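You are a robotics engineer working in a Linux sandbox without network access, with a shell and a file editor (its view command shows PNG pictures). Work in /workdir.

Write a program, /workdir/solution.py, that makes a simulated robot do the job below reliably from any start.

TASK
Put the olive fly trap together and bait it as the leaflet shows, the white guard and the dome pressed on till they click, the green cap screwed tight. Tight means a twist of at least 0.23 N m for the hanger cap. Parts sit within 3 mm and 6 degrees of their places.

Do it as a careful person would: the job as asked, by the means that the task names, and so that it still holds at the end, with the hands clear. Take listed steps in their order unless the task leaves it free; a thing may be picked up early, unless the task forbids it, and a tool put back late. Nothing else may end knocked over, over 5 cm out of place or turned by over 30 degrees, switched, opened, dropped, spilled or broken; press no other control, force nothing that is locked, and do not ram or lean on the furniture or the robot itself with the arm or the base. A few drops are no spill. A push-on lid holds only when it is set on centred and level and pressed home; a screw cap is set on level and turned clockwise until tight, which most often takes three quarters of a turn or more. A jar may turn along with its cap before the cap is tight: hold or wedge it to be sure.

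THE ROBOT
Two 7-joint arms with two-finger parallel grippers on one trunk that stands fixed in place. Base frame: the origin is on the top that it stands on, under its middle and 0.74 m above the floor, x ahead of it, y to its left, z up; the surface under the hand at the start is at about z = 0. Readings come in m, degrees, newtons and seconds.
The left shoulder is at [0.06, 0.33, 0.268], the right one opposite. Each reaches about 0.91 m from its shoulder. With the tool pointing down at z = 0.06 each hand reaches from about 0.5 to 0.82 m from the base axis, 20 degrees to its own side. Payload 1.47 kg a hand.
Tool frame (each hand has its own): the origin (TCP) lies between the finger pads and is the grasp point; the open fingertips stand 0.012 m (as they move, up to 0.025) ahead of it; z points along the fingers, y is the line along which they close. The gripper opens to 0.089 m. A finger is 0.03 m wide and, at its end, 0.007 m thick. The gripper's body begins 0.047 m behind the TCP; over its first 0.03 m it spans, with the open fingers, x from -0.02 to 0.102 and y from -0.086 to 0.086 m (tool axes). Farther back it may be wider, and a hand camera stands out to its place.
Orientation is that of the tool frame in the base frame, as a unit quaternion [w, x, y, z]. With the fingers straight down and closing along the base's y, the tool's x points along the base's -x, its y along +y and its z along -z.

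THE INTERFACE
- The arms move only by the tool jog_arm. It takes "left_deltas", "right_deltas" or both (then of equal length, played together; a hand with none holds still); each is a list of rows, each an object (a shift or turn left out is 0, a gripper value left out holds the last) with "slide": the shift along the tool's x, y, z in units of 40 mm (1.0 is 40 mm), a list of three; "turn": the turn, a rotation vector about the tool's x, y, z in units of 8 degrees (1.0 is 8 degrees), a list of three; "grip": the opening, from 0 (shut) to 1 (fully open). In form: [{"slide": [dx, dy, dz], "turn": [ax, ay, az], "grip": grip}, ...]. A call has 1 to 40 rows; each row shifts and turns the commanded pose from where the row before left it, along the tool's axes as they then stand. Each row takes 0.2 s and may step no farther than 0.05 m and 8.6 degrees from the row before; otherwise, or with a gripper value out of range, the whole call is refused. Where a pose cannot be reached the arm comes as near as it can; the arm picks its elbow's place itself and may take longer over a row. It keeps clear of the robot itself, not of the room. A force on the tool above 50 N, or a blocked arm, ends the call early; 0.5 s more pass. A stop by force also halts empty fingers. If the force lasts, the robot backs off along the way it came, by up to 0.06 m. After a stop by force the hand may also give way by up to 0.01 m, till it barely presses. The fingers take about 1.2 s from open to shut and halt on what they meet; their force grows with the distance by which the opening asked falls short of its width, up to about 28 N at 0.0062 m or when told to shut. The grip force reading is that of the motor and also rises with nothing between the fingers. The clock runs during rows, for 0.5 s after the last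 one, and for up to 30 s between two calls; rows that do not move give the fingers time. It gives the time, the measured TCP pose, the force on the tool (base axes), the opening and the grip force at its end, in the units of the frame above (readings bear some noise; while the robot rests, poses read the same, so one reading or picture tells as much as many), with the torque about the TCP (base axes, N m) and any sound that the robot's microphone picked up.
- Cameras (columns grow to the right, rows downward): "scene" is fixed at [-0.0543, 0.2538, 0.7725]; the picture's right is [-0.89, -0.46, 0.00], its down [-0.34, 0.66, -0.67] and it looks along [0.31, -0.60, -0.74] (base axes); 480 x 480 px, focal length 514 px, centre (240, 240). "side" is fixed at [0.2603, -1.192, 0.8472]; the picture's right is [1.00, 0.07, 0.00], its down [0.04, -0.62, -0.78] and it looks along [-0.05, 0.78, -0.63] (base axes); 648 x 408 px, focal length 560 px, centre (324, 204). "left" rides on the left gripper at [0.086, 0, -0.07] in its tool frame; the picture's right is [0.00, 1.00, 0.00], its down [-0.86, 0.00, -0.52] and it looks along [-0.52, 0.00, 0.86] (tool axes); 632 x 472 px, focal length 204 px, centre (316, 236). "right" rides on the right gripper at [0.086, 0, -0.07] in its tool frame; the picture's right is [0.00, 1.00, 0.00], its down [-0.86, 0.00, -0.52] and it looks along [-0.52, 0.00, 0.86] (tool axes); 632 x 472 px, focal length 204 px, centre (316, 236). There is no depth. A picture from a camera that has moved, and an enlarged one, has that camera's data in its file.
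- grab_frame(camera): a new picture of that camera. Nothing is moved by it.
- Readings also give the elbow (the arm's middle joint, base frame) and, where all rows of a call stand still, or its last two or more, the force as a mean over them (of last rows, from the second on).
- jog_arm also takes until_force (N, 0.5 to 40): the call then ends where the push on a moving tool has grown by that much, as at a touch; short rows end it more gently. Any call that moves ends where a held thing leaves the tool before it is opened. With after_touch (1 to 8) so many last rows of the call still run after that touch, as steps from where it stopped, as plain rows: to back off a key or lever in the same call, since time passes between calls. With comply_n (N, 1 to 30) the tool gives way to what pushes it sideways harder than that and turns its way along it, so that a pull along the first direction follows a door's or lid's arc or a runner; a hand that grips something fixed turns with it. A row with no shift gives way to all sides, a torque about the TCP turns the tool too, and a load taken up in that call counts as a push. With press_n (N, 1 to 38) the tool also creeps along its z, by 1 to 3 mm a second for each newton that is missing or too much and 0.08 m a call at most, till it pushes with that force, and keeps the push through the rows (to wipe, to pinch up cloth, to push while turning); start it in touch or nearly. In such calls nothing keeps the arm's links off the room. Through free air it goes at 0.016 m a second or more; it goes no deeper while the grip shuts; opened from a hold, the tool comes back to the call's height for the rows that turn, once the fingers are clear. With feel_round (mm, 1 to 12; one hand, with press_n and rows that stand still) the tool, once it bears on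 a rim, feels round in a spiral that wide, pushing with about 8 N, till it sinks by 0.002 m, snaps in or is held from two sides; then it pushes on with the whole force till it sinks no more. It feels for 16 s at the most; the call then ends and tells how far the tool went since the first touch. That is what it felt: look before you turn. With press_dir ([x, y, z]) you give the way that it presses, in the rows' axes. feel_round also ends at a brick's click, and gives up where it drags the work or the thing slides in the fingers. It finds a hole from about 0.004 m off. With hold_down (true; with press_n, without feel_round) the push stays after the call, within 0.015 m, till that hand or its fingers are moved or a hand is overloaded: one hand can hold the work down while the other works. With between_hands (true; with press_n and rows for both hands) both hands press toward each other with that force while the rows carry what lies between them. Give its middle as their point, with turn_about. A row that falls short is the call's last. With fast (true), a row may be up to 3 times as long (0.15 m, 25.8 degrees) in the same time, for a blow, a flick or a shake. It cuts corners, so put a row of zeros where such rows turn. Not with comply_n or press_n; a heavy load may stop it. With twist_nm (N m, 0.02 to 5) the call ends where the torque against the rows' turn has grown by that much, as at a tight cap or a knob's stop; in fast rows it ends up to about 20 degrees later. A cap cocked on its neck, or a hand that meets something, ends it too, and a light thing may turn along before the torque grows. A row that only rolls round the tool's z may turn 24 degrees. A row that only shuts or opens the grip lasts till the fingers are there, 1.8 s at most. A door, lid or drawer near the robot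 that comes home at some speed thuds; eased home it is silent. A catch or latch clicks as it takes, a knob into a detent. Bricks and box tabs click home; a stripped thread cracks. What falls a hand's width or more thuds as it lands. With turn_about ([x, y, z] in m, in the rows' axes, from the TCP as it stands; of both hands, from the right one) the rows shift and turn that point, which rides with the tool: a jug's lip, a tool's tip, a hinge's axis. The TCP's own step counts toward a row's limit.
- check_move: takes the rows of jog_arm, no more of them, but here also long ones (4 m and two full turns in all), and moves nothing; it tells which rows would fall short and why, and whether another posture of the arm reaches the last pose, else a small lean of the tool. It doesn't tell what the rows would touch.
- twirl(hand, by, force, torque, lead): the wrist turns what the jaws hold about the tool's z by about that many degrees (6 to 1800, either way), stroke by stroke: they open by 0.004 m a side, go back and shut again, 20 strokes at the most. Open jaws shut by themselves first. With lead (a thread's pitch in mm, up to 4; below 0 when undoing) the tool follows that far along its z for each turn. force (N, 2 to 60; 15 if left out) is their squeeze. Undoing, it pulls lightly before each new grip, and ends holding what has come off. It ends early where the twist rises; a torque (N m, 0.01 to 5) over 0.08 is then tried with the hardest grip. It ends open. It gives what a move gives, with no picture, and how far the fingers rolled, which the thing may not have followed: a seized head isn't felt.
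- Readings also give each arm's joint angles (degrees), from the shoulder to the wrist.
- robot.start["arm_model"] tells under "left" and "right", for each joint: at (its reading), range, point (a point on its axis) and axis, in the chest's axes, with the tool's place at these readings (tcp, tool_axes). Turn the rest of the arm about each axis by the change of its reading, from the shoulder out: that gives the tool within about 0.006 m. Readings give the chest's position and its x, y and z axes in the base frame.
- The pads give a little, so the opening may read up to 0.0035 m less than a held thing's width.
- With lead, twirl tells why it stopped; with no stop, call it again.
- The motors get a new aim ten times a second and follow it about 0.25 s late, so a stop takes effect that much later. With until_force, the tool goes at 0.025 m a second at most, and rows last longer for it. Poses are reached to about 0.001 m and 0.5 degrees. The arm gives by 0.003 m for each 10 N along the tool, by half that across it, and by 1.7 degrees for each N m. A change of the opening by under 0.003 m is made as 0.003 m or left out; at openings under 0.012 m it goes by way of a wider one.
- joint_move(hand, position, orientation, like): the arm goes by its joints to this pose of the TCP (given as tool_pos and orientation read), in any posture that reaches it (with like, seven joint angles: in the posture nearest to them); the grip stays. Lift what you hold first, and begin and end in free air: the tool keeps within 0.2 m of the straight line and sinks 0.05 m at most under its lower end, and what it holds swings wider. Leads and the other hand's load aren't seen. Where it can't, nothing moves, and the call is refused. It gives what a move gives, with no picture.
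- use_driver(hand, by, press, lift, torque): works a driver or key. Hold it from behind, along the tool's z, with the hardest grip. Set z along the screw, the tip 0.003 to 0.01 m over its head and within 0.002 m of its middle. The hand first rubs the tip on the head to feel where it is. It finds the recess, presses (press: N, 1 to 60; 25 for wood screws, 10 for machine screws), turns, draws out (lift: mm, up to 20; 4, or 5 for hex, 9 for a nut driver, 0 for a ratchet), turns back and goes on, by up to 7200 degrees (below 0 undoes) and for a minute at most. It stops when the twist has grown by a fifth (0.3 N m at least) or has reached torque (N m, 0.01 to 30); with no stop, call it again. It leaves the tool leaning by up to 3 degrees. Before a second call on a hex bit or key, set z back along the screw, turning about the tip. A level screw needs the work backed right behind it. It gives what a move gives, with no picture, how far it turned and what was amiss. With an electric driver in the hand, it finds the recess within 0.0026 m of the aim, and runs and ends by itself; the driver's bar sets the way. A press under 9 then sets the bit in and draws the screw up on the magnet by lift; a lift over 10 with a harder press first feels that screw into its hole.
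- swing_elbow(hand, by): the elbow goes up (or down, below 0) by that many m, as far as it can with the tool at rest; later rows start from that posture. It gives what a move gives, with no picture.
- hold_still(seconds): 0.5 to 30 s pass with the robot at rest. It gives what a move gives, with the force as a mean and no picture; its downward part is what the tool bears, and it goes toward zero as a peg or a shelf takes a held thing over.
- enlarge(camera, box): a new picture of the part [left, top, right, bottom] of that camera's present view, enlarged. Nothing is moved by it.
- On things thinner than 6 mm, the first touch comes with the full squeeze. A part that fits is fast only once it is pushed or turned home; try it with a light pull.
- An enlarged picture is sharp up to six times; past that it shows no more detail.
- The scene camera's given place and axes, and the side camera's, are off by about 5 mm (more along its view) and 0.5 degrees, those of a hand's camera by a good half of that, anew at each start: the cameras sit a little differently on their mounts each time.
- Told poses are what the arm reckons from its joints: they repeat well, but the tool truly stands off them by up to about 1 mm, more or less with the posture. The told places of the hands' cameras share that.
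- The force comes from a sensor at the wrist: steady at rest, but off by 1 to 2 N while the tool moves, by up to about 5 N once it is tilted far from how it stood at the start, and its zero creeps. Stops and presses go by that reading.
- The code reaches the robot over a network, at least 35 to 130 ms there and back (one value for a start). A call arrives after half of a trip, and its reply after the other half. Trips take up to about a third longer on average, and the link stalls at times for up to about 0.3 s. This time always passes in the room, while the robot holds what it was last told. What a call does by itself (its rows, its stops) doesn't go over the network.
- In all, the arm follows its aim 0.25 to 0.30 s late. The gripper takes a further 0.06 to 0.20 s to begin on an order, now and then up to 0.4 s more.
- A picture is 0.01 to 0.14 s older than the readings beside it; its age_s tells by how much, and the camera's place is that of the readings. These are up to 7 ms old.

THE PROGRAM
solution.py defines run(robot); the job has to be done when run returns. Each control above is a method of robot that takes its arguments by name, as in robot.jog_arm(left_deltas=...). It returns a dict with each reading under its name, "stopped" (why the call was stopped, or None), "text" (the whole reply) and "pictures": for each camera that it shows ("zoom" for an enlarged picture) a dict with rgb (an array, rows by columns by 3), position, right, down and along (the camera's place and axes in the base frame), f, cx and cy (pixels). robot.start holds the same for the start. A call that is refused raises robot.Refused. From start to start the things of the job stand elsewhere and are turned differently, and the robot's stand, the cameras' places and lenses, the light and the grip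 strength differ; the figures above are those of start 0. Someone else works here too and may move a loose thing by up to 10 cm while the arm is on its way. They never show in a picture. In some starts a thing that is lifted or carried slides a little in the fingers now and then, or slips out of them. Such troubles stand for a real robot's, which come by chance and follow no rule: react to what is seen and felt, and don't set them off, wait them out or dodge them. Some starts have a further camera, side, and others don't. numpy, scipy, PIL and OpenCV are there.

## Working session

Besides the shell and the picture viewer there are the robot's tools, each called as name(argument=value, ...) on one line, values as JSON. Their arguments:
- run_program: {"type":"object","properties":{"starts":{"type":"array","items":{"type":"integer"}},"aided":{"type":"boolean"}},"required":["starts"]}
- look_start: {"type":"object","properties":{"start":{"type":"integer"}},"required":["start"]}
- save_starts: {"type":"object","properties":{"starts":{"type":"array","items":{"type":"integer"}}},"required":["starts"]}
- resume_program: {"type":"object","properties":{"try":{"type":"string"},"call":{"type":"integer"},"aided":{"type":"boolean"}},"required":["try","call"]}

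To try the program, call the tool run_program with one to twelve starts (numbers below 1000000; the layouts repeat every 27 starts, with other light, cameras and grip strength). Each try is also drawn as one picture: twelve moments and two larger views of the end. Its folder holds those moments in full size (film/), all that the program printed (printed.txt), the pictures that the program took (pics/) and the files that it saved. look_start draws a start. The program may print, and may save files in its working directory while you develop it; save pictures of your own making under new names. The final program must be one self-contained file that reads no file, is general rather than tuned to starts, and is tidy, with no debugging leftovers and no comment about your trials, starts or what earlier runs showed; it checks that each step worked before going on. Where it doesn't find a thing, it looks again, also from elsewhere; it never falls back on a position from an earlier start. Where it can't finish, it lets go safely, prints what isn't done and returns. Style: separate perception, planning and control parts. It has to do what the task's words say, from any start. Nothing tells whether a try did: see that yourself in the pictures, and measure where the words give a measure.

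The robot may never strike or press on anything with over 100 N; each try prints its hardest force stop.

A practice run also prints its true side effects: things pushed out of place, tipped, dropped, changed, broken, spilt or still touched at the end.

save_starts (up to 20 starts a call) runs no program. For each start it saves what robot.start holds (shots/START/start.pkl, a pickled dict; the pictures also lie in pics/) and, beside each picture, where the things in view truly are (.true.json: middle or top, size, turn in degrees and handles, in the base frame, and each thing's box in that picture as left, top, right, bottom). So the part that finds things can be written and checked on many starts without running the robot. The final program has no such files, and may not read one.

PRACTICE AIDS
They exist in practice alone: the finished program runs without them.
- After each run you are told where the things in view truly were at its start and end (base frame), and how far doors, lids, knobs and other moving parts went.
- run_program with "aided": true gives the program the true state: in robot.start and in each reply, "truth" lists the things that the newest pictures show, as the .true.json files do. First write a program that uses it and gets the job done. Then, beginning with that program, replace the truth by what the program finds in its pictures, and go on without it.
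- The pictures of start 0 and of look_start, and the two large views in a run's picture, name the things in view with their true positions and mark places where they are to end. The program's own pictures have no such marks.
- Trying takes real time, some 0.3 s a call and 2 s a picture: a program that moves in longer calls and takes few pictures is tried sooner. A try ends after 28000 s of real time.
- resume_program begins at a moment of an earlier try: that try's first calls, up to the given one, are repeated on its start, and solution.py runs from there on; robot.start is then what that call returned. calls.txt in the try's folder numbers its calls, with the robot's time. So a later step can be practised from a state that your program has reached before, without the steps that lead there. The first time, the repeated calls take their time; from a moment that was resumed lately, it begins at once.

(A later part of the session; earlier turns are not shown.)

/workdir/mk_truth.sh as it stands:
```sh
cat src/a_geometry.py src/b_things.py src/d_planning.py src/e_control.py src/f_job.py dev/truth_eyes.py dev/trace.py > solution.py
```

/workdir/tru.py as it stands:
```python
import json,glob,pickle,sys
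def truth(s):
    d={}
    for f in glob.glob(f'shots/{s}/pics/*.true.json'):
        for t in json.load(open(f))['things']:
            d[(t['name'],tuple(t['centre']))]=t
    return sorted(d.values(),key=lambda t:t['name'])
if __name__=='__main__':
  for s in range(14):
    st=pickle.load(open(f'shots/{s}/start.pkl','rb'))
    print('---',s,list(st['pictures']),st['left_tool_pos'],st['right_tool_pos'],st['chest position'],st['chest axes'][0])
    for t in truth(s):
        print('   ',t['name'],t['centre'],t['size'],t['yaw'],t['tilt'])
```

```bash
cd /workdir && cat src/e_control.py src/f_job.py
```

```text
# ======================================================================================
# Control
# ======================================================================================

class Control:
    """Moves the arms, and tells what they feel and hear."""

    def __init__(self, robot):
        self.robot, self.reading = robot, robot.start
        self.held = dict.fromkeys(HANDS)
        self.clicks = 0

    def tool(self, hand):
        w, x, y, z = self.reading[f"{hand}_orientation"]
        return pose(self.reading[f"{hand}_tool_pos"], Rotation.from_quat([x, y, z, w]).as_matrix())

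    def opening(self, hand):
        return self.reading[f"{hand}_width"]

    def joints(self, hand):
        return np.array(self.reading[f"{hand}_joint angles"])

    def twist(self, hand):
        return self.reading[f"{hand}_ft_torque"][2]

    def _note(self, hand, reading, feeling=False):
        """Takes in a reply. True if the call ended at the touch that it was feeling for."""
        self.reading = reading
        self.clicks += any(sound in str(reading.get("heard", "")) for sound in ("snap", "click"))
        stopped = reading.get("stopped") or ""
        if self.held[hand] and ("left the tool" in stopped or self.opening(hand) < self.held[hand] - 0.006):
            self.held[hand] = None
            raise Setback("it slipped out of the fingers")
        if stopped and not feeling:
            raise Setback(f"the arm {stopped}")
        if any("out of reach" in key for key in reading):
            raise Setback("the arm fell short")
        return bool(stopped)

    def _jog(self, hand, rows, **options):
        try:
            reading = self.robot.jog_arm(**{f"{hand}_deltas": rows}, **options)
        except self.robot.Refused as refusal:
            raise Setback(f"a move was refused: {refusal}") from refusal
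        return self._note(hand, reading, "until_force" in options or "twist_nm" in options)

    @staticmethod
    def _row(start, goal):
        step = np.linalg.inv(start) @ goal
        return {"slide": (step[:3, 3] / 0.04).tolist(), "turn": (Rotation.from_matrix(step[:3, :3]).as_rotvec(degrees=True) / 8).tolist()}

    @staticmethod
    def _pace_out(start, path, stride):
        """Poses along a path, about a stride or a matching turn apart."""
        corners = [start, *path]
        turns = [Rotation.from_matrix(a[:3, :3].T @ b[:3, :3]).as_rotvec() for a, b in zip(corners, path)]
        legs = [max(np.linalg.norm(b[:3, 3] - a[:3, 3]) / stride, np.degrees(np.linalg.norm(spin)) / 7, 1e-6)
                for a, b, spin in zip(corners, path, turns)]
        marks = np.concatenate([[0], np.cumsum(legs)])
        poses = []
        for mark in np.linspace(0, marks[-1], int(np.ceil(marks[-1])) + 1)[1:]:
            i = min(np.searchsorted(marks, mark), len(legs)) - 1
            share, a, b = (mark - marks[i]) / legs[i], corners[i], path[i]
            poses.append(pose(a[:3, 3] + share * (b[:3, 3] - a[:3, 3]), a[:3, :3] @ Rotation.from_rotvec(share * turns[i]).as_matrix()))
        return poses

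    def can_follow(self, hand, path):
        """Whether the robot itself finds every pose of a path in reach."""
        poses = [self.tool(hand)] + self._pace_out(self.tool(hand), path, 0.02)
        poses = [poses[i] for i in np.linspace(0, len(poses) - 1, min(len(poses), 41)).round().astype(int)]
        try:
            reply = self.robot.check_move(**{f"{hand}_deltas": [self._row(a, b) for a, b in zip(poses, poses[1:])]})
        except self.robot.Refused:
            return False
        return not any("fall short" in key for key in reply)

    def follow(self, hand, path, stride=0.022, **options):
        """Moves along a path, a stride at a time. True if it ended early at a touch that was asked for."""
        poses = self._pace_out(self.tool(hand), path, stride)
        for first in range(0, len(poses), 36):
            part = self._pace_out(self.tool(hand), poses[first:first + 36], stride * 1.02)
            if self._jog(hand, [self._row(a, b) for a, b in zip([self.tool(hand)] + part, part)][:40], **options):
                return True
        return False

    def rise(self, hand, height, stride=0.015):
        self.follow(hand, [raised(self.tool(hand), height)], stride)

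    def feel_down(self, hand, goal, force=4.0, stride=0.002):
        """Moves slowly to a pose. True if it met something on the way."""
        return self.follow(hand, [goal], stride, until_force=force)

    def take_posture(self, hand, tool, posture):
        """Goes to a pose by the joints. False if the robot finds no way there."""
        x, y, z, w = Rotation.from_matrix(tool[:3, :3]).as_quat().tolist()
        try:
            reading = self.robot.joint_move(hand=hand, position=tool[:3, 3].tolist(), orientation=[w, x, y, z], like=posture.tolist())
        except self.robot.Refused:
            return False
        self._note(hand, reading)
        return True

    def open(self, hand, opening):
        self.held[hand] = None
        self._jog(hand, [{"grip": float(min(1.0, opening / FULL_OPENING))}])

    def shut(self, hand, width):
        """Shuts the fingers. True if they hold something of about this width."""
        self.reading = self.robot.jog_arm(**{f"{hand}_deltas": [{"grip": 0.0}]})
        if abs(self.opening(hand) - width) < 0.003:
            self.held[hand] = self.opening(hand)
        return self.held[hand] is not None

    def press_till_click(self, hand):
        """Pushes down, harder each time, till something clicks. True if it did."""
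        clicks = self.clicks
        for force in (20, 28, 35, 40):
            self.feel_down(hand, raised(self.tool(hand), -0.03), force, 0.0015)
            if self.clicks > clicks:
                return True
        return False

    def roll(self, hand, degrees, step, **options):
        """Turns the tool about its axis; clockwise from above is positive. True if a twist ended it."""
        count = int(np.ceil(abs(degrees) / step))
        return self._jog(hand, [{"turn": [0.0, 0.0, degrees / count / 8]}] * count, **options)

    def bear(self, hand, force, degrees=0.0):
        """Pushes down with a force, turns clockwise and rests, so that the twist can be read."""
        rows = [{"turn": [0.0, 0.0, degrees / 16]}] * 2 + [{}] * 3 if degrees else [{}] * 8
        self._jog(hand, rows, press_n=force)


# ======================================================================================
# The job
# ======================================================================================

# Heights of a part's lower end over the table: where it meets what takes it, where the hand aims to
# leave it, the highest at which it has found its way in, and where it sits in the end.
Step = namedtuple("Step", "thing across entry aim accept home")

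TRIES = 12
TIGHT, TIGHT_ENOUGH = 0.33, 0.27
NUDGES = [(0, 0), (0, 0), (0.8, 0), (-0.8, 0), (0, 0.8), (0, -0.8), (1.6, 0), (-1.6, 0)]


def seat_of(step):
    return pose([step.across, 0.0, step.home], np.eye(3))


class Job:
    """The steps of the leaflet, each checked before the next."""

    def __init__(self, robot):
        start = robot.start
        chest = pose(start["chest position"], np.array(start["chest axes"]).T)
        arms = {hand: Arm(start["arm_model"][hand], chest) for hand in HANDS}
        self.world = world = World()
        self.control = Control(robot)
        self.planner = Planner(arms, world)
        self.eyes = Eyes(robot, self.control, arms, world)
        self.hand = self.load = None
        self.steps = [Step(world.tablets[0], RING_SEAT, 0.010, 0.002, 0.0083, 0.004),
                      Step(world.tablets[1], -RING_SEAT, 0.010, 0.002, 0.0083, 0.004),
                      Step(world.guard, 0.0, 0.042, 0.030, 0.0365, 0.033),
                      Step(world.dome, 0.0, 0.042, 0.027, 0.034, 0.030),
                      Step(world.cage, 0.0, 0.138, 0.101, 0.112, 0.104),
                      Step(world.lure, 0.0, 0.151, 0.120, 0.135, 0.108),
                      Step(world.cap, 0.0, 0.141, 0.128, 0.1345, 0.126)]

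    def run(self):
        try:
            self.retry("looking the table over", self.survey)
            while self.steps:
                self.retry(self.steps[0].thing.shape.name, lambda: self.mount(self.steps[0]))
                self.steps.pop(0)
        except Trouble as trouble:
            print(f"Stopped: {trouble}. Not done: {', '.join(step.thing.shape.name for step in self.steps)}.")
        self.withdraw()
        if not self.steps:
            print("The trap is put together and baited.")

    def retry(self, name, action):
        """Repeats an action till it reports that it is done."""
        for _ in range(TRIES):
            try:
                if action():
                    return
            except Setback as setback:
                print(f"{name}: {setback}")
                self.regain()
        raise Trouble(f"{name} did not work out")

    # ---- getting about ----

    @property
    def tool(self):
        return self.control.tool(self.hand)

    def way_to(self, goal, then=(), opening=None):
        """A route to a pose that the robot can follow, as well as the poses after it; or None."""
        path = self.planner.route(self.hand, self.tool, goal, opening or self.control.opening(self.hand), self.load)
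        return path if path and self.control.can_follow(self.hand, [*path, *then]) else None

    def travel(self, *goals):
        """Goes to the first of the poses to which there is a way."""
        for goal in goals:
            path = self.way_to(goal)
            if path:
                self.control.follow(self.hand, path)
                return
        raise Setback("there is no way there")

    def straighten(self):
        """Puts the elbow back on top, if it has wandered."""
        posture = self.planner.posture(self.hand, self.tool)
        if np.abs(self.control.joints(self.hand) - posture).max() > 25 and self.tool[2, 3] > TRAVEL_HEIGHT - 0.01:
            self.control.take_posture(self.hand, self.tool, posture)

    def rest(self):
        if self.hand:
            goal = self.planner.lookouts(self.hand)[0]
            if not self.way_to(goal):
                self.lift_to(0.33)
                if not self.control.take_posture(self.hand, goal, self.planner.posture(self.hand, goal)):
                    raise Setback("the arm finds no way back")
            else:
                self.travel(goal)
                self.straighten()
            self.hand = None

    def use(self, hand):
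        if hand != self.hand:
            self.rest()
            self.hand = hand

    def lift_to(self, z):
        for goal in (z, (z + self.tool[2, 3]) / 2):
            if goal > self.tool[2, 3] + 0.002 and self.control.can_follow(self.hand, [at_height(self.tool, goal)]):
                self.control.rise(self.hand, goal - self.tool[2, 3])
                return

    def regain(self):
        """After a setback: notes what was lost and gets the hand into free air."""
        if self.hand is None:
            return
        try:
            if self.load and not self.control.held[self.hand]:
                self.eyes.lose(self.load.thing, self.tool[:3, 3])
                self.load = None
            if self.load:
                self.control.rise(self.hand, 0.015)
            else:
                self.lift_to(max(TRAVEL_HEIGHT, self.tool[2, 3] + 0.03))
                self.straighten()
        except Setback as setback:
            print(f"backing off: {setback}")

    def withdraw(self):
        """Puts down what is held and takes the hands clear."""
        for _ in range(3):
            try:
                if self.load:
                    self.set_down()
                self.rest()
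                return
            except Setback as setback:
                print(f"withdrawing: {setback}")
                self.regain()

    # ---- looking ----

    def survey(self):
        """Takes both arms to their places of rest, finds the parts and learns how the hand cameras sit."""
        for self.hand in HANDS:
            self.lift_to(0.35)
        waiting = sorted(HANDS, key=lambda hand: -abs(self.control.tool(hand)[1, 3]))
        self.hand = None
        for hand in waiting * 2:
            goal = self.planner.lookouts(hand)[0]
            if hand in waiting and self.control.take_posture(hand, goal, self.planner.posture(hand, goal)):
                waiting = [other for other in waiting if other != hand]
        if waiting:
            raise Setback("the arms find no way to their places of rest")
        views = []
        for hand in HANDS:
            self.use(hand)
            for lookout in self.planner.lookouts(hand):
                self.control.follow(hand, self.planner.route(hand, self.tool, lookout, FULL_OPENING) or [], 0.03)
                views.append(self.eyes.wide(hand))
        self.eyes.take_stock(views)
        for hand in HANDS[::-1]:
            self.calibrate(hand)
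        return True

    def calibrate(self, hand):
        """Looks at the base from three sides, which shows where the hand's camera truly sits."""
        base = self.world.base
        self.find(base)
        if not self.planner.viewpoints(hand, base.middle, 0.09):
            return
        self.use(hand)
        self.control.open(hand, FULL_OPENING)
        views = []
        for rolls in ((90, 65, 40), (0, 20, -20), (-90, -65, -40)):
            for _ in range(3):
                poses = [tool for height in (0.09, 0.14) for tool in self.planner.viewpoints(hand, base.middle, height, rolls)]
                path = next(filter(None, map(self.way_to, poses)), None)
                if not path:
                    break
                self.control.follow(hand, path)
                if not self.eyes.watch_trap(hand):
                    views.append(self.eyes.last_view)
                    break
                views = []
        self.eyes.calibrate(hand, views)

    def find(self, thing):
        """Makes sure that it is known where a thing is, looking from one place after another."""
        if thing.frame is not None:
            return
        for hand in sorted(HANDS, key=lambda hand: hand != self.hand):
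            self.use(hand)
            near = self.planner.viewpoints(hand, thing.last_place * [1, 1, 0], 0.27, back=0.03)[:2] if thing.last_place is not None else []
            for lookout in near + self.planner.lookouts(hand)[::-1] + self.planner.further_lookouts(hand):
                path = self.way_to(lookout)
                if path:
                    self.control.follow(hand, path)
                    self.eyes.glance(hand)
                    if thing.frame is not None:
                        return
        raise Trouble(f"the {thing.shape.name} is nowhere to be seen")

    # ---- taking and leaving things ----

    def mount(self, step):
        """One go at a step. False if the thing only got to a better place on the table."""
        if not self.load:
            self.find(self.world.base)
            self.find(step.thing)
            self.pick(step)
        if not self.insert(step):
            self.set_down()
            return False
        if step.thing.shape is CAP:
            self.screw_tight(step)
        step.thing.frame = pose([*(self.tool @ self.load.hold)[:2, 3], step.home], np.eye(3))
        self.let_go(0.0045 if step.thing.shape is TABLET else 0.012)
        if step.thing.shape in (GUARD, DOME):
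            self.press_home(step)
        self.check(step)
        return True

    def choose_grasp(self, step):
        """The best grasp that the robot can carry out, with the route to the pose above it."""
        thing = step.thing
        for plan in (lambda: self.planner.seating_grasps(thing, seat_of(step)), lambda: self.planner.staging_grasps(thing)):
            grasps = plan()
            for hand in dict.fromkeys(grasp.hand for grasp in grasps):
                self.use(hand)
                for grasp in [grasp for grasp in grasps if grasp.hand == hand][:10]:
                    above = at_height(grasp.tool, max(TRAVEL_HEIGHT, grasp.tool[2, 3] + 0.07))
                    path = self.way_to(above, [grasp.tool], grasp.opening)
                    if path:
                        return grasp, path
        raise Setback("no hand can take it where it is")

    def pick(self, step):
        thing = step.thing
        grasp, path = self.choose_grasp(step)
        hand, was = grasp.hand, thing.frame
        self.control.open(hand, grasp.opening)
        self.control.follow(hand, path)
        self.straighten()
        if self.eyes.glance(hand, thing):
            raise Setback("things are not where they were")
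        hover = at_height(grasp.tool, max(grasp.tool[2, 3] + 0.035, thing.middle[2] + thing.shape.top / 2 + 0.04))
        self.control.follow(hand, [follow_thing(hover, was, thing)])
        if self.eyes.watch(hand, thing):
            raise Setback("it is not where it was")
        self.control.follow(hand, [follow_thing(raised(hover, -0.005), was, thing)])
        if self.control.feel_down(hand, follow_thing(grasp.tool, was, thing), stride=0.004):
            raise Setback("the fingers met something")
        if self.eyes.watch(hand, thing):
            raise Setback("it is not where it was")
        goal = follow_thing(grasp.tool, was, thing)
        if np.linalg.norm(goal[:3, 3] - self.tool[:3, 3]) > 0.0008:
            self.control.follow(hand, [goal])
        if not self.control.shut(hand, grasp.width):
            self.control.open(hand, max(grasp.opening, self.control.opening(hand) + 0.008))
            raise Setback("the fingers did not close on it as they should")
        self.load = Load(thing, hold_of(thing, self.tool), grasp.width)
        thing.frame = None
        self.eyes.note_hold(hand, self.load)

    def let_go(self, spare):
        self.control.open(self.hand, self.load.width + spare)
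        self.load = None

    def review_load(self):
        self.load = self.load._replace(hold=self.eyes.hold(self.hand, self.load))

    def set_down(self):
        """Stands what is held on a free spot of the table."""
        hand, thing = self.hand, self.load.thing
        for _, tool in self.planner.set_downs(hand, self.load, self.tool[:3, 3])[:15]:
            path = self.way_to(raised(tool, 0.015), [tool])
            if path:
                break
        else:
            raise Setback("there is no spot to put it down on")
        self.control.follow(hand, path)
        self.review_load()
        lean = np.clip(upright_lean(self.load.hold), -60, 42)
        self.control.follow(hand, [pose(self.tool[:3, 3], tool_axes(attitude(tool)[0], lean))])
        self.control.feel_down(hand, raised(self.tool, -0.03))
        frame = thing.shape.resting(carry(self.tool @ self.load.hold, thing.shape.middle), UP)
        self.let_go(0.012)
        thing.frame = frame
        self.lift_to(TRAVEL_HEIGHT)

    # ---- putting things together ----

    def seating_pose(self, step, yaw):
        """The tool pose, at about this yaw, that brings what is held over its seat; None if it is not held fit for that."""
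        placings = self.planner.placings(self.hand, self.load, seat_of(step))
        return min((tool for _, tool in placings), key=lambda tool: abs(wrap(attitude(tool)[0] - yaw)), default=None)

    def line_up(self, step):
        """Brings what is held over its seat, and returns the pose that would seat it; None if that cannot be done."""
        hand = self.hand
        above = max(thing.frame[2, 3] + thing.shape.top for thing in self.world.trap()) + 0.012 - step.home
        for _ in range(4):
            placings = [tool for _, tool in self.planner.placings(hand, self.load, seat_of(step))[:8]]
            tool = next((tool for tool in placings if self.way_to(raised(tool, above), [tool])), None)
            if tool is None:
                return None
            yaw = attitude(tool)[0]
            if step.thing.shape is DOME:
                self.travel(*self.planner.beside(hand, self.load, raised(tool, above)))
            else:
                self.travel(raised(tool, above))
            self.review_load()
            if not self.eyes.watch_trap(hand, self.load):
                tool = self.seating_pose(step, yaw)
                if tool is not None:
                    self.control.follow(hand, [raised(tool, above)], 0.012)
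                return tool
        raise Setback("the trap does not stay where it is")

    def insert(self, step):
        """Lowers what is held into its seat, feeling for the way in. False if it is not held fit for that."""
        hand = self.hand
        for nudge in NUDGES:
            tool = self.line_up(step)
            if tool is None:
                return False
            tool = shifted(tool, tool[:3, :2] @ nudge * [0.001, 0.001, 0])
            for height, stride in ((step.entry + 0.006, 0.004), (step.entry + 0.002, 0.002), (step.aim, 0.002)):
                if self.control.feel_down(hand, raised(tool, height - step.home), stride=stride):
                    break
            if (self.tool @ self.load.hold)[2, 3] < step.accept:
                return True
            self.control.rise(hand, 0.01)
        raise Setback("it does not go in")

    def press_home(self, step):
        """Presses the part that was just let go down with the fingertips, till it clicks."""
        hand, opening = self.hand, 0.025
        top = step.home + step.thing.shape.height + fingertip_reach(opening)
        goal = pose([*step.thing.frame[:2, 3], top], tool_axes(attitude(self.tool)[0]))
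        self.control.follow(hand, [at_height(self.tool, top + 0.012)], 0.012)
        self.control.open(hand, opening)
        self.control.follow(hand, [raised(goal, 0.008)])
        self.control.feel_down(hand, raised(goal, -0.004), force=3)
        if abs(self.tool[2, 3] - top) > 0.004 or not self.control.press_till_click(hand):
            raise Setback("it did not click")

    def regrip_cap(self, z):
        """Lets go of the cap, turns back as far as there is room and grips it again, with the TCP at about this height."""
        hand, load = self.hand, self.load
        axis = (self.tool @ load.hold)[:3, 3]
        self.let_go(0.011)
        goal = pose([*axis[:2], z], tool_axes(attitude(self.tool)[0]))
        self.control.follow(hand, [at_height(goal, max(z, self.tool[2, 3]) + 0.006)])
        self.control.roll(hand, self.planner.roll_range(hand, goal, self.world.trap())[0] - 0.01, 22)
        self.control.feel_down(hand, pose(goal[:3, 3], tool_axes(attitude(self.tool)[0])), stride=0.004)
        if not self.control.shut(hand, load.width):
            self.control.open(hand, load.width + 0.012)
            raise Setback("the cap is not between the fingers")
        self.load = load._replace(hold=pose([0, 0, self.tool[2, 3] - axis[2]], tool_axes(0)))

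    def screw_tight(self, step):
        """Runs the cap down its thread, then tightens it, pushing hard enough to keep the trap from turning along."""
        hand = self.hand
        light_grip = step.home + CAP.grip_height + 0.003 + fingertip_reach(self.load.width)
        for _ in range(8):
            stroke = self.planner.roll_range(hand, self.tool, self.world.trap())[1]
            if stroke > 10 and self.control.roll(hand, stroke, 16, press_n=11, twist_nm=0.11):
                break
            self.regrip_cap(light_grip)
        for force in (30, 36, 36):
            self.regrip_cap(step.home + CAP.top - 0.046)
            self.control.bear(hand, force)
            slack, twists = self.control.twist(hand), []
            for _ in range(10):
                self.control.bear(hand, force, 5.0)
                twists.append(self.control.twist(hand) - max(slack, 0.0))
                if len(twists) > 1 and min(twists[-2:]) > TIGHT:
                    break
            if np.mean(twists[-2:]) > TIGHT_ENOUGH:
                print(f"The cap took a twist of {np.mean(twists[-2:]):.2f} N m.")
                return
        raise Trouble("the cap does not get tight")

    def check(self, step):
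        """Looks whether a part sits where it belongs."""
        thing = step.thing
        self.control.follow(self.hand, [at_height(self.tool, step.home + thing.shape.top + 0.055)], 0.012)
        if not self.eyes.sits(self.hand, thing, seat_of(step)):
            raise Setback("it does not sit in its place")
        thing.seat = seat_of(step)


def run(robot):
    Job(robot).run()
```

```bash
cd /workdir && cat dev/truth_eyes.py dev/trace.py t2.py
```

```text
import pickle
LOG=[]
NAMES={'base':'fly trap base','tablet':'bait tablet','bee guard':'bee guard','dome':'trap dome','lure cage':'lure cage','scent lure':'scent lure','hanger cap':'hanger cap'}
class Eyes:
    def __init__(s,robot,control,arms,world):
        s.robot,s.control,s.arms,s.world=robot,control,arms,world; s.truth=robot.start['truth']; s.last_view=None
    def _rec(s,tag,hand,rep,key,**kw):
        p=dict(rep['pictures'][key]); p['png']=cv2.imencode('.png',p.pop('rgb'))[1]
        LOG.append(dict(tag=tag,hand=hand,pic=p,truth=rep['truth'],tools={h:s.control.tool(h) for h in HANDS},openings={h:s.control.opening(h) for h in HANDS},joints={h:s.control.joints(h) for h in HANDS},
            frames=[None if t.frame is None else t.frame.copy() for t in s.world.things],seated=[t.seat is not None for t in s.world.things],**kw))
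        s.truth=rep['truth']; return rep['truth']
    def wide(s,hand,tag='survey'):
        return s._rec(tag,hand,s.robot.grab_frame(camera=hand),hand)
    def close(s,hand,X,rad,tag,**kw):
        T=s.control.tool(hand); R=T[:3,:3]; c=carry(T,HAND_CAMERA)
        al=R@np.array([-0.5166,0,0.8562]); dn=R@np.array([-0.8562,0,-0.5166]); rt=R[:,1]
        d=np.array(X)-c; z=d@al; f=204
        u=316+f*(d@rt)/z; v=236+f*(d@dn)/z; hh=min(236,max(40,f*rad/z)); hw=hh*632/472
        u=np.clip(u,hw,632-hw); v=np.clip(v,hh,472-hh)
        return s._rec(tag,hand,s.robot.enlarge(camera=hand,box=[int(b) for b in (u-hw,v-hh,u+hw,v+hh)]),'zoom',**kw)
    def _frame(s,t,shape):
        c=np.array(t['centre'],float)
        if shape is BASE: return pose([c[0],c[1],0],turn(UP,t['yaw']))
        if t['tilt']<30 or (t['tilt']>150 and shape.reversible): return pose([c[0],c[1],t['foot_top_z'][0]],np.eye(3))
        a=level_direction(t['yaw'])
        return shape.resting(c-a*(0.011 if shape is CAP else 0),a)
    def _update(s,truth,skip=None):
        moved=[]
        for th in s.world.things:
            if th.seat is not None or th is skip: continue
            c=[t for t in truth if t['name']==NAMES[th.shape.name]]
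            if th.shape is TABLET:
                o=[t for t in s.world.tablets if t is not th and t.frame is not None]
                if o: c=[t for t in c if np.linalg.norm(np.array(t['centre'])-o[0].middle)>0.015]
                if th.frame is not None: c.sort(key=lambda t:np.linalg.norm(np.array(t['centre'])-th.middle))
                if skip is not None and skip.shape is TABLET: continue
            if not c: continue
            f=s._frame(c[0],th.shape)
            if th.frame is None or apart(f,th.frame)>0.012: moved.append(th)
            if th is s.world.base:
                if th.frame is not None and abs(wrap(heading(f[:3,0])-heading(th.frame[:3,0])))>90: f=f@pose([0,0,0],turn(UP,180))
                s.world.move_base(f)
            else: th.frame=f
        return moved
    def take_stock(s,views):
        for tr in views:
            s._update(tr)
            for t in tr:
                if 'leaflet' in t['name'] or 'box' in t['name']:
                    c=t['centre']; a=level_direction(t['yaw']); n=np.array([a[1],-a[0],0]); n*=np.sign(n[0]); m=np.array(c)-n*t['size'][1]/2
                    Y=s.world.ACROSS; on=np.abs(Y-m[1])<t['size'][0]/2
                    (s.world.leaflet_front if 'leaf' in t['name'] else s.world.box_front)[on]=(m[0]+(Y-m[1])*a[0]/a[1])[on]
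    def glance(s,hand,thing=None): return s._update(s.wide(hand,'glance'))
    def watch(s,hand,thing): return thing in s._update(s.close(hand,thing.middle,thing.shape.extent+0.022,'watch',thing=s.world.things.index(thing)))
    def watch_trap(s,hand,load=None):
        top=max(t.frame[2,3]+t.shape.top for t in s.world.trap())
        return s.world.base in s._update(s.close(hand,s.world.base.frame[:3,3]+[0,0,top/2],0.095,'trap',load=load and (s.world.things.index(load.thing),load.hold)),load and load.thing)
    def calibrate(s,hand,views): pass
    def lose(s,thing,place): thing.frame=None; thing.last_place=place
    def _held(s,hand,load,tag):
        return s.close(hand,carry(s.control.tool(hand)@load.hold,load.thing.shape.middle),load.thing.shape.extent+0.015,tag,load=(s.world.things.index(load.thing),load.hold))
    def note_hold(s,hand,load): s._held(hand,load,'grip')
    def hold(s,hand,load):
        tr=s._held(hand,load,'held'); T=s.control.tool(hand); sh=load.thing.shape
        want=carry(T@load.hold,[0,0,sh.top/2])
        c=min([t for t in tr if t['name']==NAMES[sh.name]],key=lambda t:np.linalg.norm(t['centre']-want))
        d=T[:3,:3].T@(c['centre']-want); print('   in hand',sh.name,(d*1000).round(1),'tilt',c['tilt'],'expected',round(angle_between((T@load.hold)[:3,2],UP),1))
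        return shifted(load.hold,d*[1,0,1]) if np.linalg.norm(d)>0.002 else load.hold
    def sits(s,hand,thing,seat):
        top=max(t.frame[2,3]+t.shape.top for t in s.world.trap()+[thing])
        tr=s.close(hand,s.world.base.frame[:3,3]+[0,0,top/2],0.095,'sits',thing=s.world.things.index(thing)); s._update(tr)
        off=np.linalg.norm(thing.frame[:3,3]-(s.world.base.frame@seat)[:3,3]); print('   sits',thing.shape.name,round(off*1000,1),thing.tilt)
        return off<0.003 and thing.tilt<6


def _trace():
    import time
    note=Control._note
    def _note(self,hand,reading,feeling=False):
        import inspect
        names=[f.function for f in inspect.stack(0)[1:7] if f.function not in('_jog','follow','retry','<lambda>','mount','run','wrapper','<module>')]
        self.reading=reading
        T=self.tool(hand); y,l=attitude(T)
        print('  %6.1f %s %-28s p%s y%4.0f l%3.0f w%.1f F%s Tz%.2f q3 %.0f q7 %.0f %s %s'%(reading['time'],hand[0],'<'.join(names[:3]),(T[:3,3]*1000).round(1).tolist(),y,l,reading[hand+'_width']*1000,reading[hand+'_force'],reading[hand+'_ft_torque'][2],reading[hand+'_joint angles'][2],reading[hand+'_joint angles'][6],(reading.get('stopped') or '')[:90],{k:str(v)[:100] for k,v in reading.items() if k=='heard' or 'reach' in k} or ''))
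        return note(self,hand,reading,feeling)
    Control._note=_note
    cf=Control.can_follow
    def can_follow(self,hand,path):
        real=self.robot.check_move; got=[]
        class P:
            Refused=self.robot.Refused
            def check_move(s,**kw):
                r=real(**kw); got.append(r['text']); return r
        robot=self.robot; self.robot=P()
        try: ok=cf(self,hand,path)
        finally: self.robot=robot
        if not ok: print('   CANNOT',hand,path[-1][:3,3].round(3),np.round(attitude(path[-1])),(got or ['refused'])[0][:230].replace('\n',' '))
        return ok
    Control.can_follow=can_follow
_trace()
def run(robot):
    import time; t=time.time()
    try: Job(robot).run()
    finally:
        pickle.dump(dict(log=LOG,start={k:v for k,v in robot.start.items() if k!='pictures'}),open('log.pkl','wb')); print('real',round(time.time()-t),'cpu',round(time.process_time()),'pictures',len(LOG))
import pickle,time,sys,numpy as np
from solution import *
from tru import truth
class Rb:
    class Refused(Exception): pass
for s in map(int,sys.argv[1:]):
    r=Rb(); r.start=pickle.load(open(f'shots/{s}/start.pkl','rb')); r.start['truth']=truth(s)
    j=Job(r); j.eyes.take_stock([truth(s)]); P=j.planner
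    print('---',s,[ (h,P.strain(h,np.array(P.lookouts(h)+P.further_lookouts(h))).round(1)) for h in HANDS] if s==0 else '')
    for st in j.steps:
        th=st.thing
        if th.frame is None: print('unknown',th.shape.name); continue
        t=time.time(); g=P.seating_grasps(th,seat_of(st)); t1=time.time()-t; kind='seat'
        if not g: g=P.staging_grasps(th); kind='STAGE'
        t2=time.time()-t
        if not g: print(th.shape.name,'NO GRASP',th.middle); continue
        b=g[0]; load=Load(th,hold_of(th,b.tool),b.width); t=time.time()
        pl=P.placings(b.hand,load,seat_of(st)) if kind=='seat' else P.set_downs(b.hand,load,b.tool[:3,3])
        t3=time.time()-t; t=time.time()
        rt=P.route(b.hand,b.tool,raised(pl[0][1],0.06 if kind=='seat' else 0.015),b.width,load) if pl else None
        print('%-11s'%th.shape.name,th.middle[:2].round(3),kind,len(g),b.hand,round(b.cost,2),np.round(attitude(b.tool)),round(b.opening-b.width,3),'| put',len(pl),pl and (round(pl[0][0],2),pl[0][1][:3,3].round(3),np.round(attitude(pl[0][1]))),'| route',rt and (len(rt),round(max(p[2,3] for p in rt),3)),'t %.1f %.1f %.1f %.1f'%(t1,t2,t3,time.time()-t))
        th.seat=seat_of(st); j.world.move_base(j.world.base.frame)
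```

```bash
cd /workdir && sh mk_truth.sh && time python t2.py 4 5 6 7 8 9 10 11 12 13
```

```text
--- 4 
tablet      [ 0.388 -0.102] seat 92 left 0.0 [60.  0.] 0.018 | put 1 (np.float64(0.0), array([ 0.19 , -0.08 ,  0.042]), array([-182.,    0.])) | route (18, np.float64(0.104)) t 0.1 0.1 0.0 0.1
tablet      [0.205 0.099] seat 98 right 0.0 [-180.    0.] 0.018 | put 1 (np.float64(0.0), array([ 0.262, -0.082,  0.042]), array([-182.,    0.])) | route (12, np.float64(0.104)) t 0.1 0.1 0.0 0.1
bee guard   [0.319 0.046] seat 64 left 0.0 [75.  0.] 0.018 | put 16 (np.float64(0.0), array([ 0.226, -0.081,  0.06 ]), array([45.,  0.])) | route (10, np.float64(0.12)) t 0.1 0.1 0.0 0.1
dome        [ 0.317 -0.281] seat 64 left 0.0 [45.  0.] 0.018 | put 16 (np.float64(0.0), array([ 0.226, -0.081,  0.145]), array([45.,  0.])) | route (13, np.float64(0.205)) t 0.1 0.1 0.0 0.1
lure cage NO GRASP [ 0.149  -0.272   0.0235]
scent lure  [ 0.116 -0.001] seat 20 right 1.41 [-180.    0.] 0.018 | put 16 (np.float64(0.0), array([ 0.226, -0.081,  0.167]), array([-180.,    0.])) | route (9, np.float64(0.227)) t 0.1 0.1 0.0 0.1
hanger cap  [ 0.378 -0.483] STAGE 4 right 0.58 [17. 34.] 0.018 | put 8 (np.float64(0.46), array([ 0.414, -0.547,  0.033]), array([-210.,  -56.])) | route (17, np.float64(0.058)) t 0.0 0.1 0.2 0.1
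--- 5 
tablet      [0.179 0.145] seat 60 right 0.82 [-180.    0.] 0.018 | put 1 (np.float64(0.75), array([0.153, 0.017, 0.042]), array([-187.,    0.])) | route (9, np.float64(0.104)) t 0.1 0.1 0.0 0.0
tablet      [0.419 0.224] seat 58 left 0.29 [-150.    0.] 0.018 | put 1 (np.float64(0.0), array([0.225, 0.009, 0.042]), array([-187.,    0.])) | route (17, np.float64(0.104)) t 0.1 0.1 0.0 0.1
bee guard   [0.381 0.064] seat 64 left 0.0 [75.  0.] 0.018 | put 16 (np.float64(0.0), array([0.189, 0.013, 0.06 ]), array([-180.,    0.])) | route (19, np.float64(0.12)) t 0.1 0.1 0.0 0.1
dome        [ 0.295 -0.208] seat 64 left 0.0 [75.  0.] 0.018 | put 16 (np.float64(0.0), array([0.189, 0.013, 0.145]), array([45.,  0.])) | route (15, np.float64(0.205)) t 0.1 0.1 0.0 0.1
lure cage NO GRASP [0.229  0.317  0.0235]
scent lure  [0.308 0.187] seat 66 right 0.0 [-180.    0.] 0.018 | put 16 (np.float64(0.0), array([0.189, 0.013, 0.167]), array([-180.,    0.])) | route (13, np.float64(0.227)) t 0.1 0.1 0.0 0.1
hanger cap NO GRASP [ 0.26732853 -0.37317089  0.025     ]
--- 6 
tablet      [0.108 0.147] seat 30 right 1.41 [-105.    0.] 0.018 | put 1 (np.float64(0.4), array([0.221, 0.207, 0.042]), array([-91.,   0.])) | route (9, np.float64(0.104)) t 0.1 0.1 0.0 0.0
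tablet      [0.272 0.363] STAGE 58 left 0.36 [-180.   20.] 0.018 | put 238 (np.float64(0.19), array([0.321, 0.373, 0.031]), array([-240.,   20.])) | route (9, np.float64(0.046)) t 0.1 2.2 0.2 0.0
bee guard   [0.208 0.373] STAGE 20 left 1.7 [-165.   20.] 0.018 | put 254 (np.float64(0.33), array([0.267, 0.424, 0.03 ]), array([-150.,   20.])) | route (7, np.float64(0.045)) t 0.1 2.1 0.2 0.0
dome        [ 0.158 -0.024] seat 66 right 0.0 [-165.    0.] 0.018 | put 16 (np.float64(0.0), array([0.22 , 0.171, 0.145]), array([-165.,    0.])) | route (13, np.float64(0.248)) t 0.1 0.1 0.0 0.1
lure cage NO GRASP [0.104  0.2    0.0235]
scent lure  [0.052 0.198] STAGE 28 right 2.18 [15. 20.] 0.018 | put 156 (np.float64(0.83), array([0.152, 0.046, 0.054]), array([-210.,   20.])) | route None t 0.1 2.0 0.2 0.3
hanger cap  [ 0.158 -0.183] STAGE 8 left 0.57 [-185.   34.] 0.018 | put 14 (np.float64(0.72), array([ 0.342, -0.169,  0.033]), array([-240.,  -56.])) | route (11, np.float64(0.058)) t 0.0 0.1 0.2 0.0
--- 7 
tablet      [ 0.4   -0.019] seat 82 left 0.06 [60.  0.] 0.018 | put 1 (np.float64(0.0), array([ 0.182, -0.115,  0.042]), array([43.,  0.])) | route (14, np.float64(0.104)) t 0.1 0.1 0.0 0.1
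tablet      [ 0.334 -0.188] seat 32 left 1.66 [60.  0.] 0.018 | put 1 (np.float64(1.66), array([ 0.128, -0.165,  0.042]), array([43.,  0.])) | route (13, np.float64(0.104)) t 0.1 0.1 0.0 0.1
bee guard   [ 0.369 -0.311] seat 32 left 0.52 [-180.    0.] 0.018 | put 16 (np.float64(0.29), array([ 0.155, -0.14 ,  0.06 ]), array([-195.,    0.])) | route (16, np.float64(0.12)) t 0.0 0.0 0.0 0.1
dome        [ 0.207 -0.447] seat 32 right 1.33 [-255.    0.] 0.018 | put 16 (np.float64(0.18), array([ 0.155, -0.14 ,  0.145]), array([-150.,    0.])) | route (20, np.float64(0.205)) t 0.1 0.1 0.0 0.1
lure cage   [0.197 0.031] seat 64 right 0.08 [-180.    0.] 0.018 | put 16 (np.float64(0.08), array([ 0.155, -0.14 ,  0.167]), array([-150.,    0.])) | route (11, np.float64(0.227)) t 0.1 0.1 0.0 0.1
scent lure  [ 0.132 -0.008] seat 32 right 0.88 [-180.    0.] 0.018 | put 16 (np.float64(0.08), array([ 0.155, -0.14 ,  0.167]), array([-150.,    0.])) | route (9, np.float64(0.236)) t 0.1 0.1 0.0 0.1
hanger cap  [ 0.375 -0.527] STAGE 4 right 2.08 [-257.   34.] 0.018 | put 6 (np.float64(0.51), array([ 0.342, -0.644,  0.033]), array([-240.,  -56.])) | route (11, np.float64(0.068)) t 0.0 0.1 0.1 0.0
--- 8 
tablet      [ 0.225 -0.142] seat 32 left 1.99 [45.  0.] 0.018 | put 1 (np.float64(1.99), array([ 0.261, -0.293,  0.042]), array([88.,  0.])) | route (10, np.float64(0.104)) t 0.1 0.1 0.0 0.0
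tablet      [ 0.208 -0.06 ] seat 100 left 0.12 [45.  0.] 0.018 | put 1 (np.float64(0.12), array([ 0.263, -0.221,  0.042]), array([88.,  0.])) | route (11, np.float64(0.104)) t 0.1 0.1 0.0 0.0
bee guard   [ 0.114 -0.229] STAGE 8 left 2.04 [-135.   20.] 0.018 | put 256 (np.float64(0.34), array([ 0.117, -0.15 ,  0.03 ]), array([-180.,   20.])) | route (7, np.float64(0.045)) t 0.1 1.9 0.2 0.0
dome        [ 0.241 -0.438] seat 34 right 0.74 [-255.    0.] 0.018 | put 16 (np.float64(0.16), array([ 0.262, -0.257,  0.145]), array([-210.,    0.])) | route (12, np.float64(0.205)) t 0.1 0.1 0.0 0.1
lure cage   [ 0.388 -0.165] seat 64 right 0.07 [-225.    0.] 0.018 | put 16 (np.float64(0.07), array([ 0.262, -0.257,  0.167]), array([-210.,    0.])) | route (10, np.float64(0.227)) t 0.1 0.1 0.0 0.1
scent lure  [ 0.458 -0.109] seat 46 right 0.07 [-120.    0.] 0.018 | put 16 (np.float64(0.07), array([ 0.262, -0.257,  0.167]), array([-210.,    0.])) | route (15, np.float64(0.236)) t 0.1 0.1 0.0 0.1
hanger cap  [ 0.435 -0.444] STAGE 4 right 0.57 [-48.  34.] 0.018 | put 7 (np.float64(0.95), array([ 0.389, -0.572,  0.033]), array([-210.,  -56.])) | route (19, np.float64(0.128)) t 0.0 0.1 0.1 0.1
--- 9 
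tablet      [ 0.129 -0.133] seat 64 left 0.96 [-195.    0.] 0.018 | put 1 (np.float64(0.61), array([ 0.266, -0.259,  0.042]), array([-181.,    0.])) | route (12, np.float64(0.104)) t 0.1 0.1 0.0 0.0
tablet      [ 0.14 -0.22] STAGE 30 left 0.99 [-135.   20.] 0.018 | put 216 (np.float64(0.3), array([ 0.122, -0.174,  0.031]), array([-150.,   20.])) | route (5, np.float64(0.046)) t 0.1 2.0 0.2 0.0
bee guard   [ 0.2   -0.079] seat 66 left 0.02 [45.  0.] 0.018 | put 16 (np.float64(0.02), array([ 0.302, -0.26 ,  0.06 ]), array([-180.,    0.])) | route (16, np.float64(0.12)) t 0.1 0.1 0.0 0.1
dome        [ 0.261 -0.426] seat 32 right 0.38 [90.  0.] 0.018 | put 17 (np.float64(0.03), array([ 0.302, -0.26 ,  0.145]), array([-225.,    0.])) | route (11, np.float64(0.205)) t 0.1 0.1 0.0 0.1
lure cage   [ 0.283 -0.096] seat 66 left 0.0 [60.  0.] 0.018 | put 16 (np.float64(0.0), array([ 0.302, -0.26 ,  0.167]), array([-255.,    0.])) | route (11, np.float64(0.227)) t 0.1 0.1 0.0 0.1
scent lure  [ 0.254 -0.169] seat 26 right 0.48 [-60.   0.] 0.018 | put 17 (np.float64(0.0), array([ 0.302, -0.26 ,  0.167]), array([-225.,    0.])) | route (19, np.float64(0.236)) t 0.1 0.1 0.0 0.1
hanger cap  [ 0.191 -0.627] STAGE 4 right 0.57 [-164.   34.] 0.018 | put 6 (np.float64(0.64), array([ 0.317, -0.644,  0.033]), array([-240.,  -56.])) | route (13, np.float64(0.058)) t 0.0 0.1 0.1 0.1
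--- 10 
tablet      [0.239 0.355] STAGE 46 left 0.49 [-165.   20.] 0.018 | put 264 (np.float64(0.22), array([0.297, 0.351, 0.031]), array([-150.,   20.])) | route (5, np.float64(0.046)) t 0.1 2.1 0.2 0.0
tablet      [0.24  0.274] seat 8 right 1.84 [-180.    0.] 0.018 | put 1 (np.float64(0.13), array([0.158, 0.055, 0.042]), array([-128.,    0.])) | route (14, np.float64(0.104)) t 0.1 0.1 0.0 0.1
bee guard   [0.322 0.139] seat 66 right 0.0 [-150.    0.] 0.018 | put 17 (np.float64(0.0), array([0.18 , 0.084, 0.06 ]), array([-135.,    0.])) | route (10, np.float64(0.12)) t 0.1 0.1 0.0 0.0
dome        [ 0.365 -0.114] seat 64 right 0.0 [-210.    0.] 0.018 | put 17 (np.float64(0.0), array([0.18 , 0.084, 0.145]), array([-135.,    0.])) | route (16, np.float64(0.205)) t 0.1 0.1 0.0 0.1
lure cage   [0.382 0.461] seat 32 left 0.0 [-225.    0.] 0.018 | put 16 (np.float64(0.0), array([0.18 , 0.084, 0.167]), array([45.,  0.])) | route (26, np.float64(0.227)) t 0.1 0.1 0.0 0.1
scent lure  [0.32  0.224] seat 64 right 0.0 [-180.    0.] 0.018 | put 17 (np.float64(0.0), array([0.18 , 0.084, 0.167]), array([-135.,    0.])) | route (12, np.float64(0.236)) t 0.1 0.1 0.0 0.1
hanger cap  [ 0.201 -0.301] STAGE 8 left 0.58 [-141.   34.] 0.018 | put 26 (np.float64(0.44), array([ 0.317, -0.294,  0.033]), array([-240.,  -56.])) | route (14, np.float64(0.058)) t 0.0 0.1 0.2 0.1
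--- 11 
tablet      [0.198 0.027] seat 32 left 0.61 [75.  0.] 0.018 | put 1 (np.float64(0.61), array([ 0.252, -0.24 ,  0.042]), array([-212.,    0.])) | route (16, np.float64(0.104)) t 0.1 0.1 0.0 0.1
tablet      [ 0.03  -0.089] STAGE 4 left 2.07 [-225.   20.] 0.018 | put 283 (np.float64(0.75), array([0.197, 0.001, 0.031]), array([-150.,   20.])) | route (12, np.float64(0.14)) t 0.0 1.9 0.2 0.0
bee guard   [ 0.052 -0.179] STAGE 34 left 1.46 [ 45. -20.] 0.018 | put 149 (np.float64(0.75), array([ 0.118, -0.128,  0.03 ]), array([ 60., -20.])) | route (7, np.float64(0.045)) t 0.0 1.9 0.2 0.0
dome        [ 0.282 -0.414] seat 32 right 0.55 [-135.    0.] 0.018 | put 16 (np.float64(0.38), array([ 0.221, -0.221,  0.145]), array([-75.,   0.])) | route (13, np.float64(0.205)) t 0.1 0.1 0.0 0.1
lure cage   [0.067 0.1  ] seat 48 right 1.3 [-75.   0.] 0.018 | put 16 (np.float64(0.15), array([ 0.221, -0.221,  0.167]), array([-75.,   0.])) | route (22, np.float64(0.227)) t 0.1 0.1 0.0 0.1
scent lure  [ 0.199 -0.095] seat 62 right 0.25 [-60.   0.] 0.018 | put 16 (np.float64(0.15), array([ 0.221, -0.221,  0.167]), array([-75.,   0.])) | route (9, np.float64(0.236)) t 0.1 0.1 0.0 0.1
hanger cap  [ 0.024 -0.453] STAGE 4 right 0.61 [59. 34.] 0.018 | put 5 (np.float64(1.94), array([ 0.317, -0.619,  0.033]), array([-240.,  -56.])) | route (21, np.float64(0.058)) t 0.0 0.1 0.1 0.2
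--- 12 
tablet      [0.222 0.355] STAGE 38 left 0.69 [-165.   20.] 0.018 | put 270 (np.float64(0.33), array([0.272, 0.426, 0.031]), array([-150.,   20.])) | route (7, np.float64(0.046)) t 0.1 2.1 0.2 0.0
tablet      [0.415 0.128] seat 62 right 0.91 [-120.    0.] 0.018 | put 1 (np.float64(0.06), array([0.27 , 0.219, 0.042]), array([-87.,   0.])) | route (11, np.float64(0.104)) t 0.1 0.1 0.0 0.0
bee guard   [0.162 0.192] STAGE 59 right 1.8 [-180.    0.] 0.018 | put 114 (np.float64(0.7), array([0.175, 0.109, 0.026]), array([-120.,    0.])) | route (9, np.float64(0.041)) t 0.1 1.9 0.2 0.0
dome        [ 0.174 -0.043] seat 64 right 0.0 [-180.    0.] 0.018 | put 16 (np.float64(0.0), array([0.272, 0.183, 0.145]), array([-180.,    0.])) | route (15, np.float64(0.205)) t 0.1 0.1 0.0 0.1
lure cage   [0.38  0.277] seat 64 left 0.0 [-255.    0.] 0.018 | put 16 (np.float64(0.0), array([0.272, 0.183, 0.167]), array([75.,  0.])) | route (10, np.float64(0.227)) t 0.1 0.1 0.0 0.1
scent lure  [0.367 0.35 ] seat 32 left 0.0 [-240.    0.] 0.018 | put 16 (np.float64(0.0), array([0.272, 0.183, 0.167]), array([75.,  0.])) | route (12, np.float64(0.236)) t 0.1 0.1 0.0 0.1
hanger cap NO GRASP [ 0.1909933  -0.20538389  0.025     ]
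--- 13 
tablet      [ 0.197 -0.049] seat 64 left 2.3 [45.  0.] 0.018 | put 1 (np.float64(2.3), array([ 0.203, -0.236,  0.042]), array([-147.,    0.])) | route (20, np.float64(0.104)) t 0.1 0.1 0.0 0.1
tablet      [ 0.323 -0.338] seat 80 right 0.79 [-255.    0.] 0.018 | put 1 (np.float64(0.55), array([ 0.265, -0.196,  0.042]), array([-147.,    0.])) | route (13, np.float64(0.104)) t 0.1 0.1 0.0 0.1
bee guard   [0.279 0.036] seat 32 left 0.44 [60.  0.] 0.018 | put 16 (np.float64(0.44), array([ 0.234, -0.216,  0.06 ]), array([-180.,    0.])) | route (18, np.float64(0.12)) t 0.1 0.1 0.0 0.1
dome        [ 0.164 -0.469] STAGE 24 right 0.86 [-240.   20.] 0.018 | put 280 (np.float64(0.33), array([ 0.17 , -0.549,  0.119]), array([90., 20.])) | route (7, np.float64(0.134)) t 0.1 2.0 0.1 0.0
lure cage   [ 0.376 -0.135] seat 66 right 0.1 [-210.    0.] 0.018 | put 16 (np.float64(0.1), array([ 0.234, -0.216,  0.167]), array([-75.,   0.])) | route (16, np.float64(0.227)) t 0.1 0.1 0.0 0.1
scent lure  [ 0.29  -0.099] seat 64 right 0.1 [-165.    0.] 0.018 | put 16 (np.float64(0.1), array([ 0.234, -0.216,  0.167]), array([-75.,   0.])) | route (14, np.float64(0.236)) t 0.1 0.1 0.0 0.1
hanger cap  [ 0.292 -0.404] STAGE 4 right 0.57 [-265.   34.] 0.018 | put 2 (np.float64(2.2), array([ 0.292, -0.619,  0.033]), array([-240.,  -56.])) | route (13, np.float64(0.058)) t 0.0 0.1 0.1 0.1
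real	0m41.981s
user	0m41.180s
sys	0m0.350s
```

run_program(starts=[1], aided=true)

```text
start 1: the program ran to its end; ended at 221 s after 233 calls; force stops 0; side effects: none; picture: runs/019_start1/film.png
truly, at the start (base frame, m): fly trap base middle [0.356, 0.278, 0.021], turned -134.0 degrees; bait tablet middle [0.233, 0.265, 0.01], turned -92.0 degrees; bait tablet middle [0.306, 0.483, 0.01], turned 102.0 degrees; lure cage middle [0.359, 0.535, 0.024], turned 123.0 degrees; scent lure middle [0.234, 0.152, 0.026], turned 109.0 degrees; bee guard middle [0.334, 0.125, 0.007], turned 169.0 degrees; trap dome middle [0.126, 0.118, 0.054], turned -176.0 degrees; hanger cap middle [0.266, -0.22, 0.025], turned 12.0 degrees; fly trap leaflet middle [0.59, 0.181, 0.133], turned -84.0 degrees; left harvest box middle [0.59, 0.64, 0.038], turned -92.0 degrees; right harvest box middle [0.59, -0.24, 0.038], turned -88.0 degrees
truly, at the end (base frame, m): fly trap base middle [0.356, 0.278, 0.021], turned -134.0 degrees; bait tablet middle [0.22, 0.251, 0.01], turned -93.0 degrees; bait tablet middle [0.306, 0.483, 0.01], turned 102.0 degrees; lure cage middle [0.359, 0.535, 0.024], turned 123.0 degrees; scent lure middle [0.234, 0.152, 0.026], turned 109.0 degrees; bee guard middle [0.334, 0.125, 0.007], turned 169.0 degrees; trap dome middle [0.126, 0.118, 0.054], turned -176.0 degrees; hanger cap middle [0.266, -0.22, 0.025], turned 12.0 degrees
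 of the arm reaches the last pose)
   CANNOT right [0.224 0.249 0.038] [-195.    0.] right hand would fall short: row 1, 2, 3, 4, 5, 6, 7, 8, 9, 10, 11, 12, 13, 14, 15, 16 (row 1: the arm would meet the other arm; short by 0.004 m and 6.0 degrees; another posture of the arm reaches the last pose)
   CANNOT right [0.223 0.247 0.038] [-225.    0.] right hand would fall short: row 16, 17, 18, 19, 20 (row 16: the arm would meet the other arm; short by 0.005 m and 2.0 degrees; another posture of the arm reaches the last pose)
   CANNOT right [0.224 0.248 0.038] [-210.    0.] right hand would fall short: row 1, 2, 3, 4, 5, 6, 7, 8, 9, 10, 11, 12, 13, 14, 15, 16, 17, 18 (row 1: the arm would meet the other arm; short by 0.004 m and 6.0 degrees; another posture of the arm reaches the last pose)
   CANNOT right [0.223 0.247 0.038] [-225.    0.] right hand would fall short: row 16, 17, 18, 19, 20 (row 16: the arm would meet the other arm; short by 0.005 m and 2.0 degrees; another posture of the arm reaches the last pose)
   205.4 r open<pick                    p[219.7, 249.9, 196.1] y -90 l-20 w39.2 F[-0.1, 0.3, -0.3] Tz-0.01 q3 2 q7 -23  
   206.3 r pick                         p[219.7, 250.0, 196.1] y -90 l-20 w39.2 F[0.1, 0.3, -0.2] Tz-0.01 q3 2 q7 -23  {'right hand out of reach, approached as far as the arm can': 'row 1 (row 1: the arm would meet the other arm; short by 0.004 m and 0.0 degrees)'}
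tablet: the arm fell short
   CANNOT right [0.22  0.25  0.226] [-90. -20.] right hand would fall short: row 1, 2 (row 1: the arm would meet the other arm; short by 0.015 m and 0.0 degrees; no clear posture reaches the last pose from here; it does with the tool turned by [0.0, 14.0, 5.0] degrees about the
   CANNOT right [0.22  0.25  0.211] [-90. -20.] right hand would fall short: row 1 (row 1: the arm would meet the other arm; short by 0.015 m and 0.0 degrees; no clear posture reaches the last pose from here; it does with the tool turned by [0.0, 14.0, 5.0] degrees about the ba
Stopped: tablet did not work out. Not done: tablet, tablet, bee guard, dome, lure cage, scent lure, hanger cap.
   214.6 r travel<rest<withdraw         p[468.5, -404.4, 202.5] y-184 l -8 w39.2 F[0.2, 0.0, -0.1] Tz-0.01 q3 -35 q7 3  
   219.6 r travel<rest<withdraw         p[156.6, -593.0, 350.6] y-250 l  0 w39.2 F[0.4, -0.5, 0.5] Tz-0.02 q3 -30 q7 27  
   221.4 r take_posture<straighten<rest p[157.1, -593.3, 350.4] y-250 l  0 w39.2 F[0.0, 0.2, 0.4] Tz0.00 q3 -1 q7 1  
real 227 cpu 34 pictures 27
```

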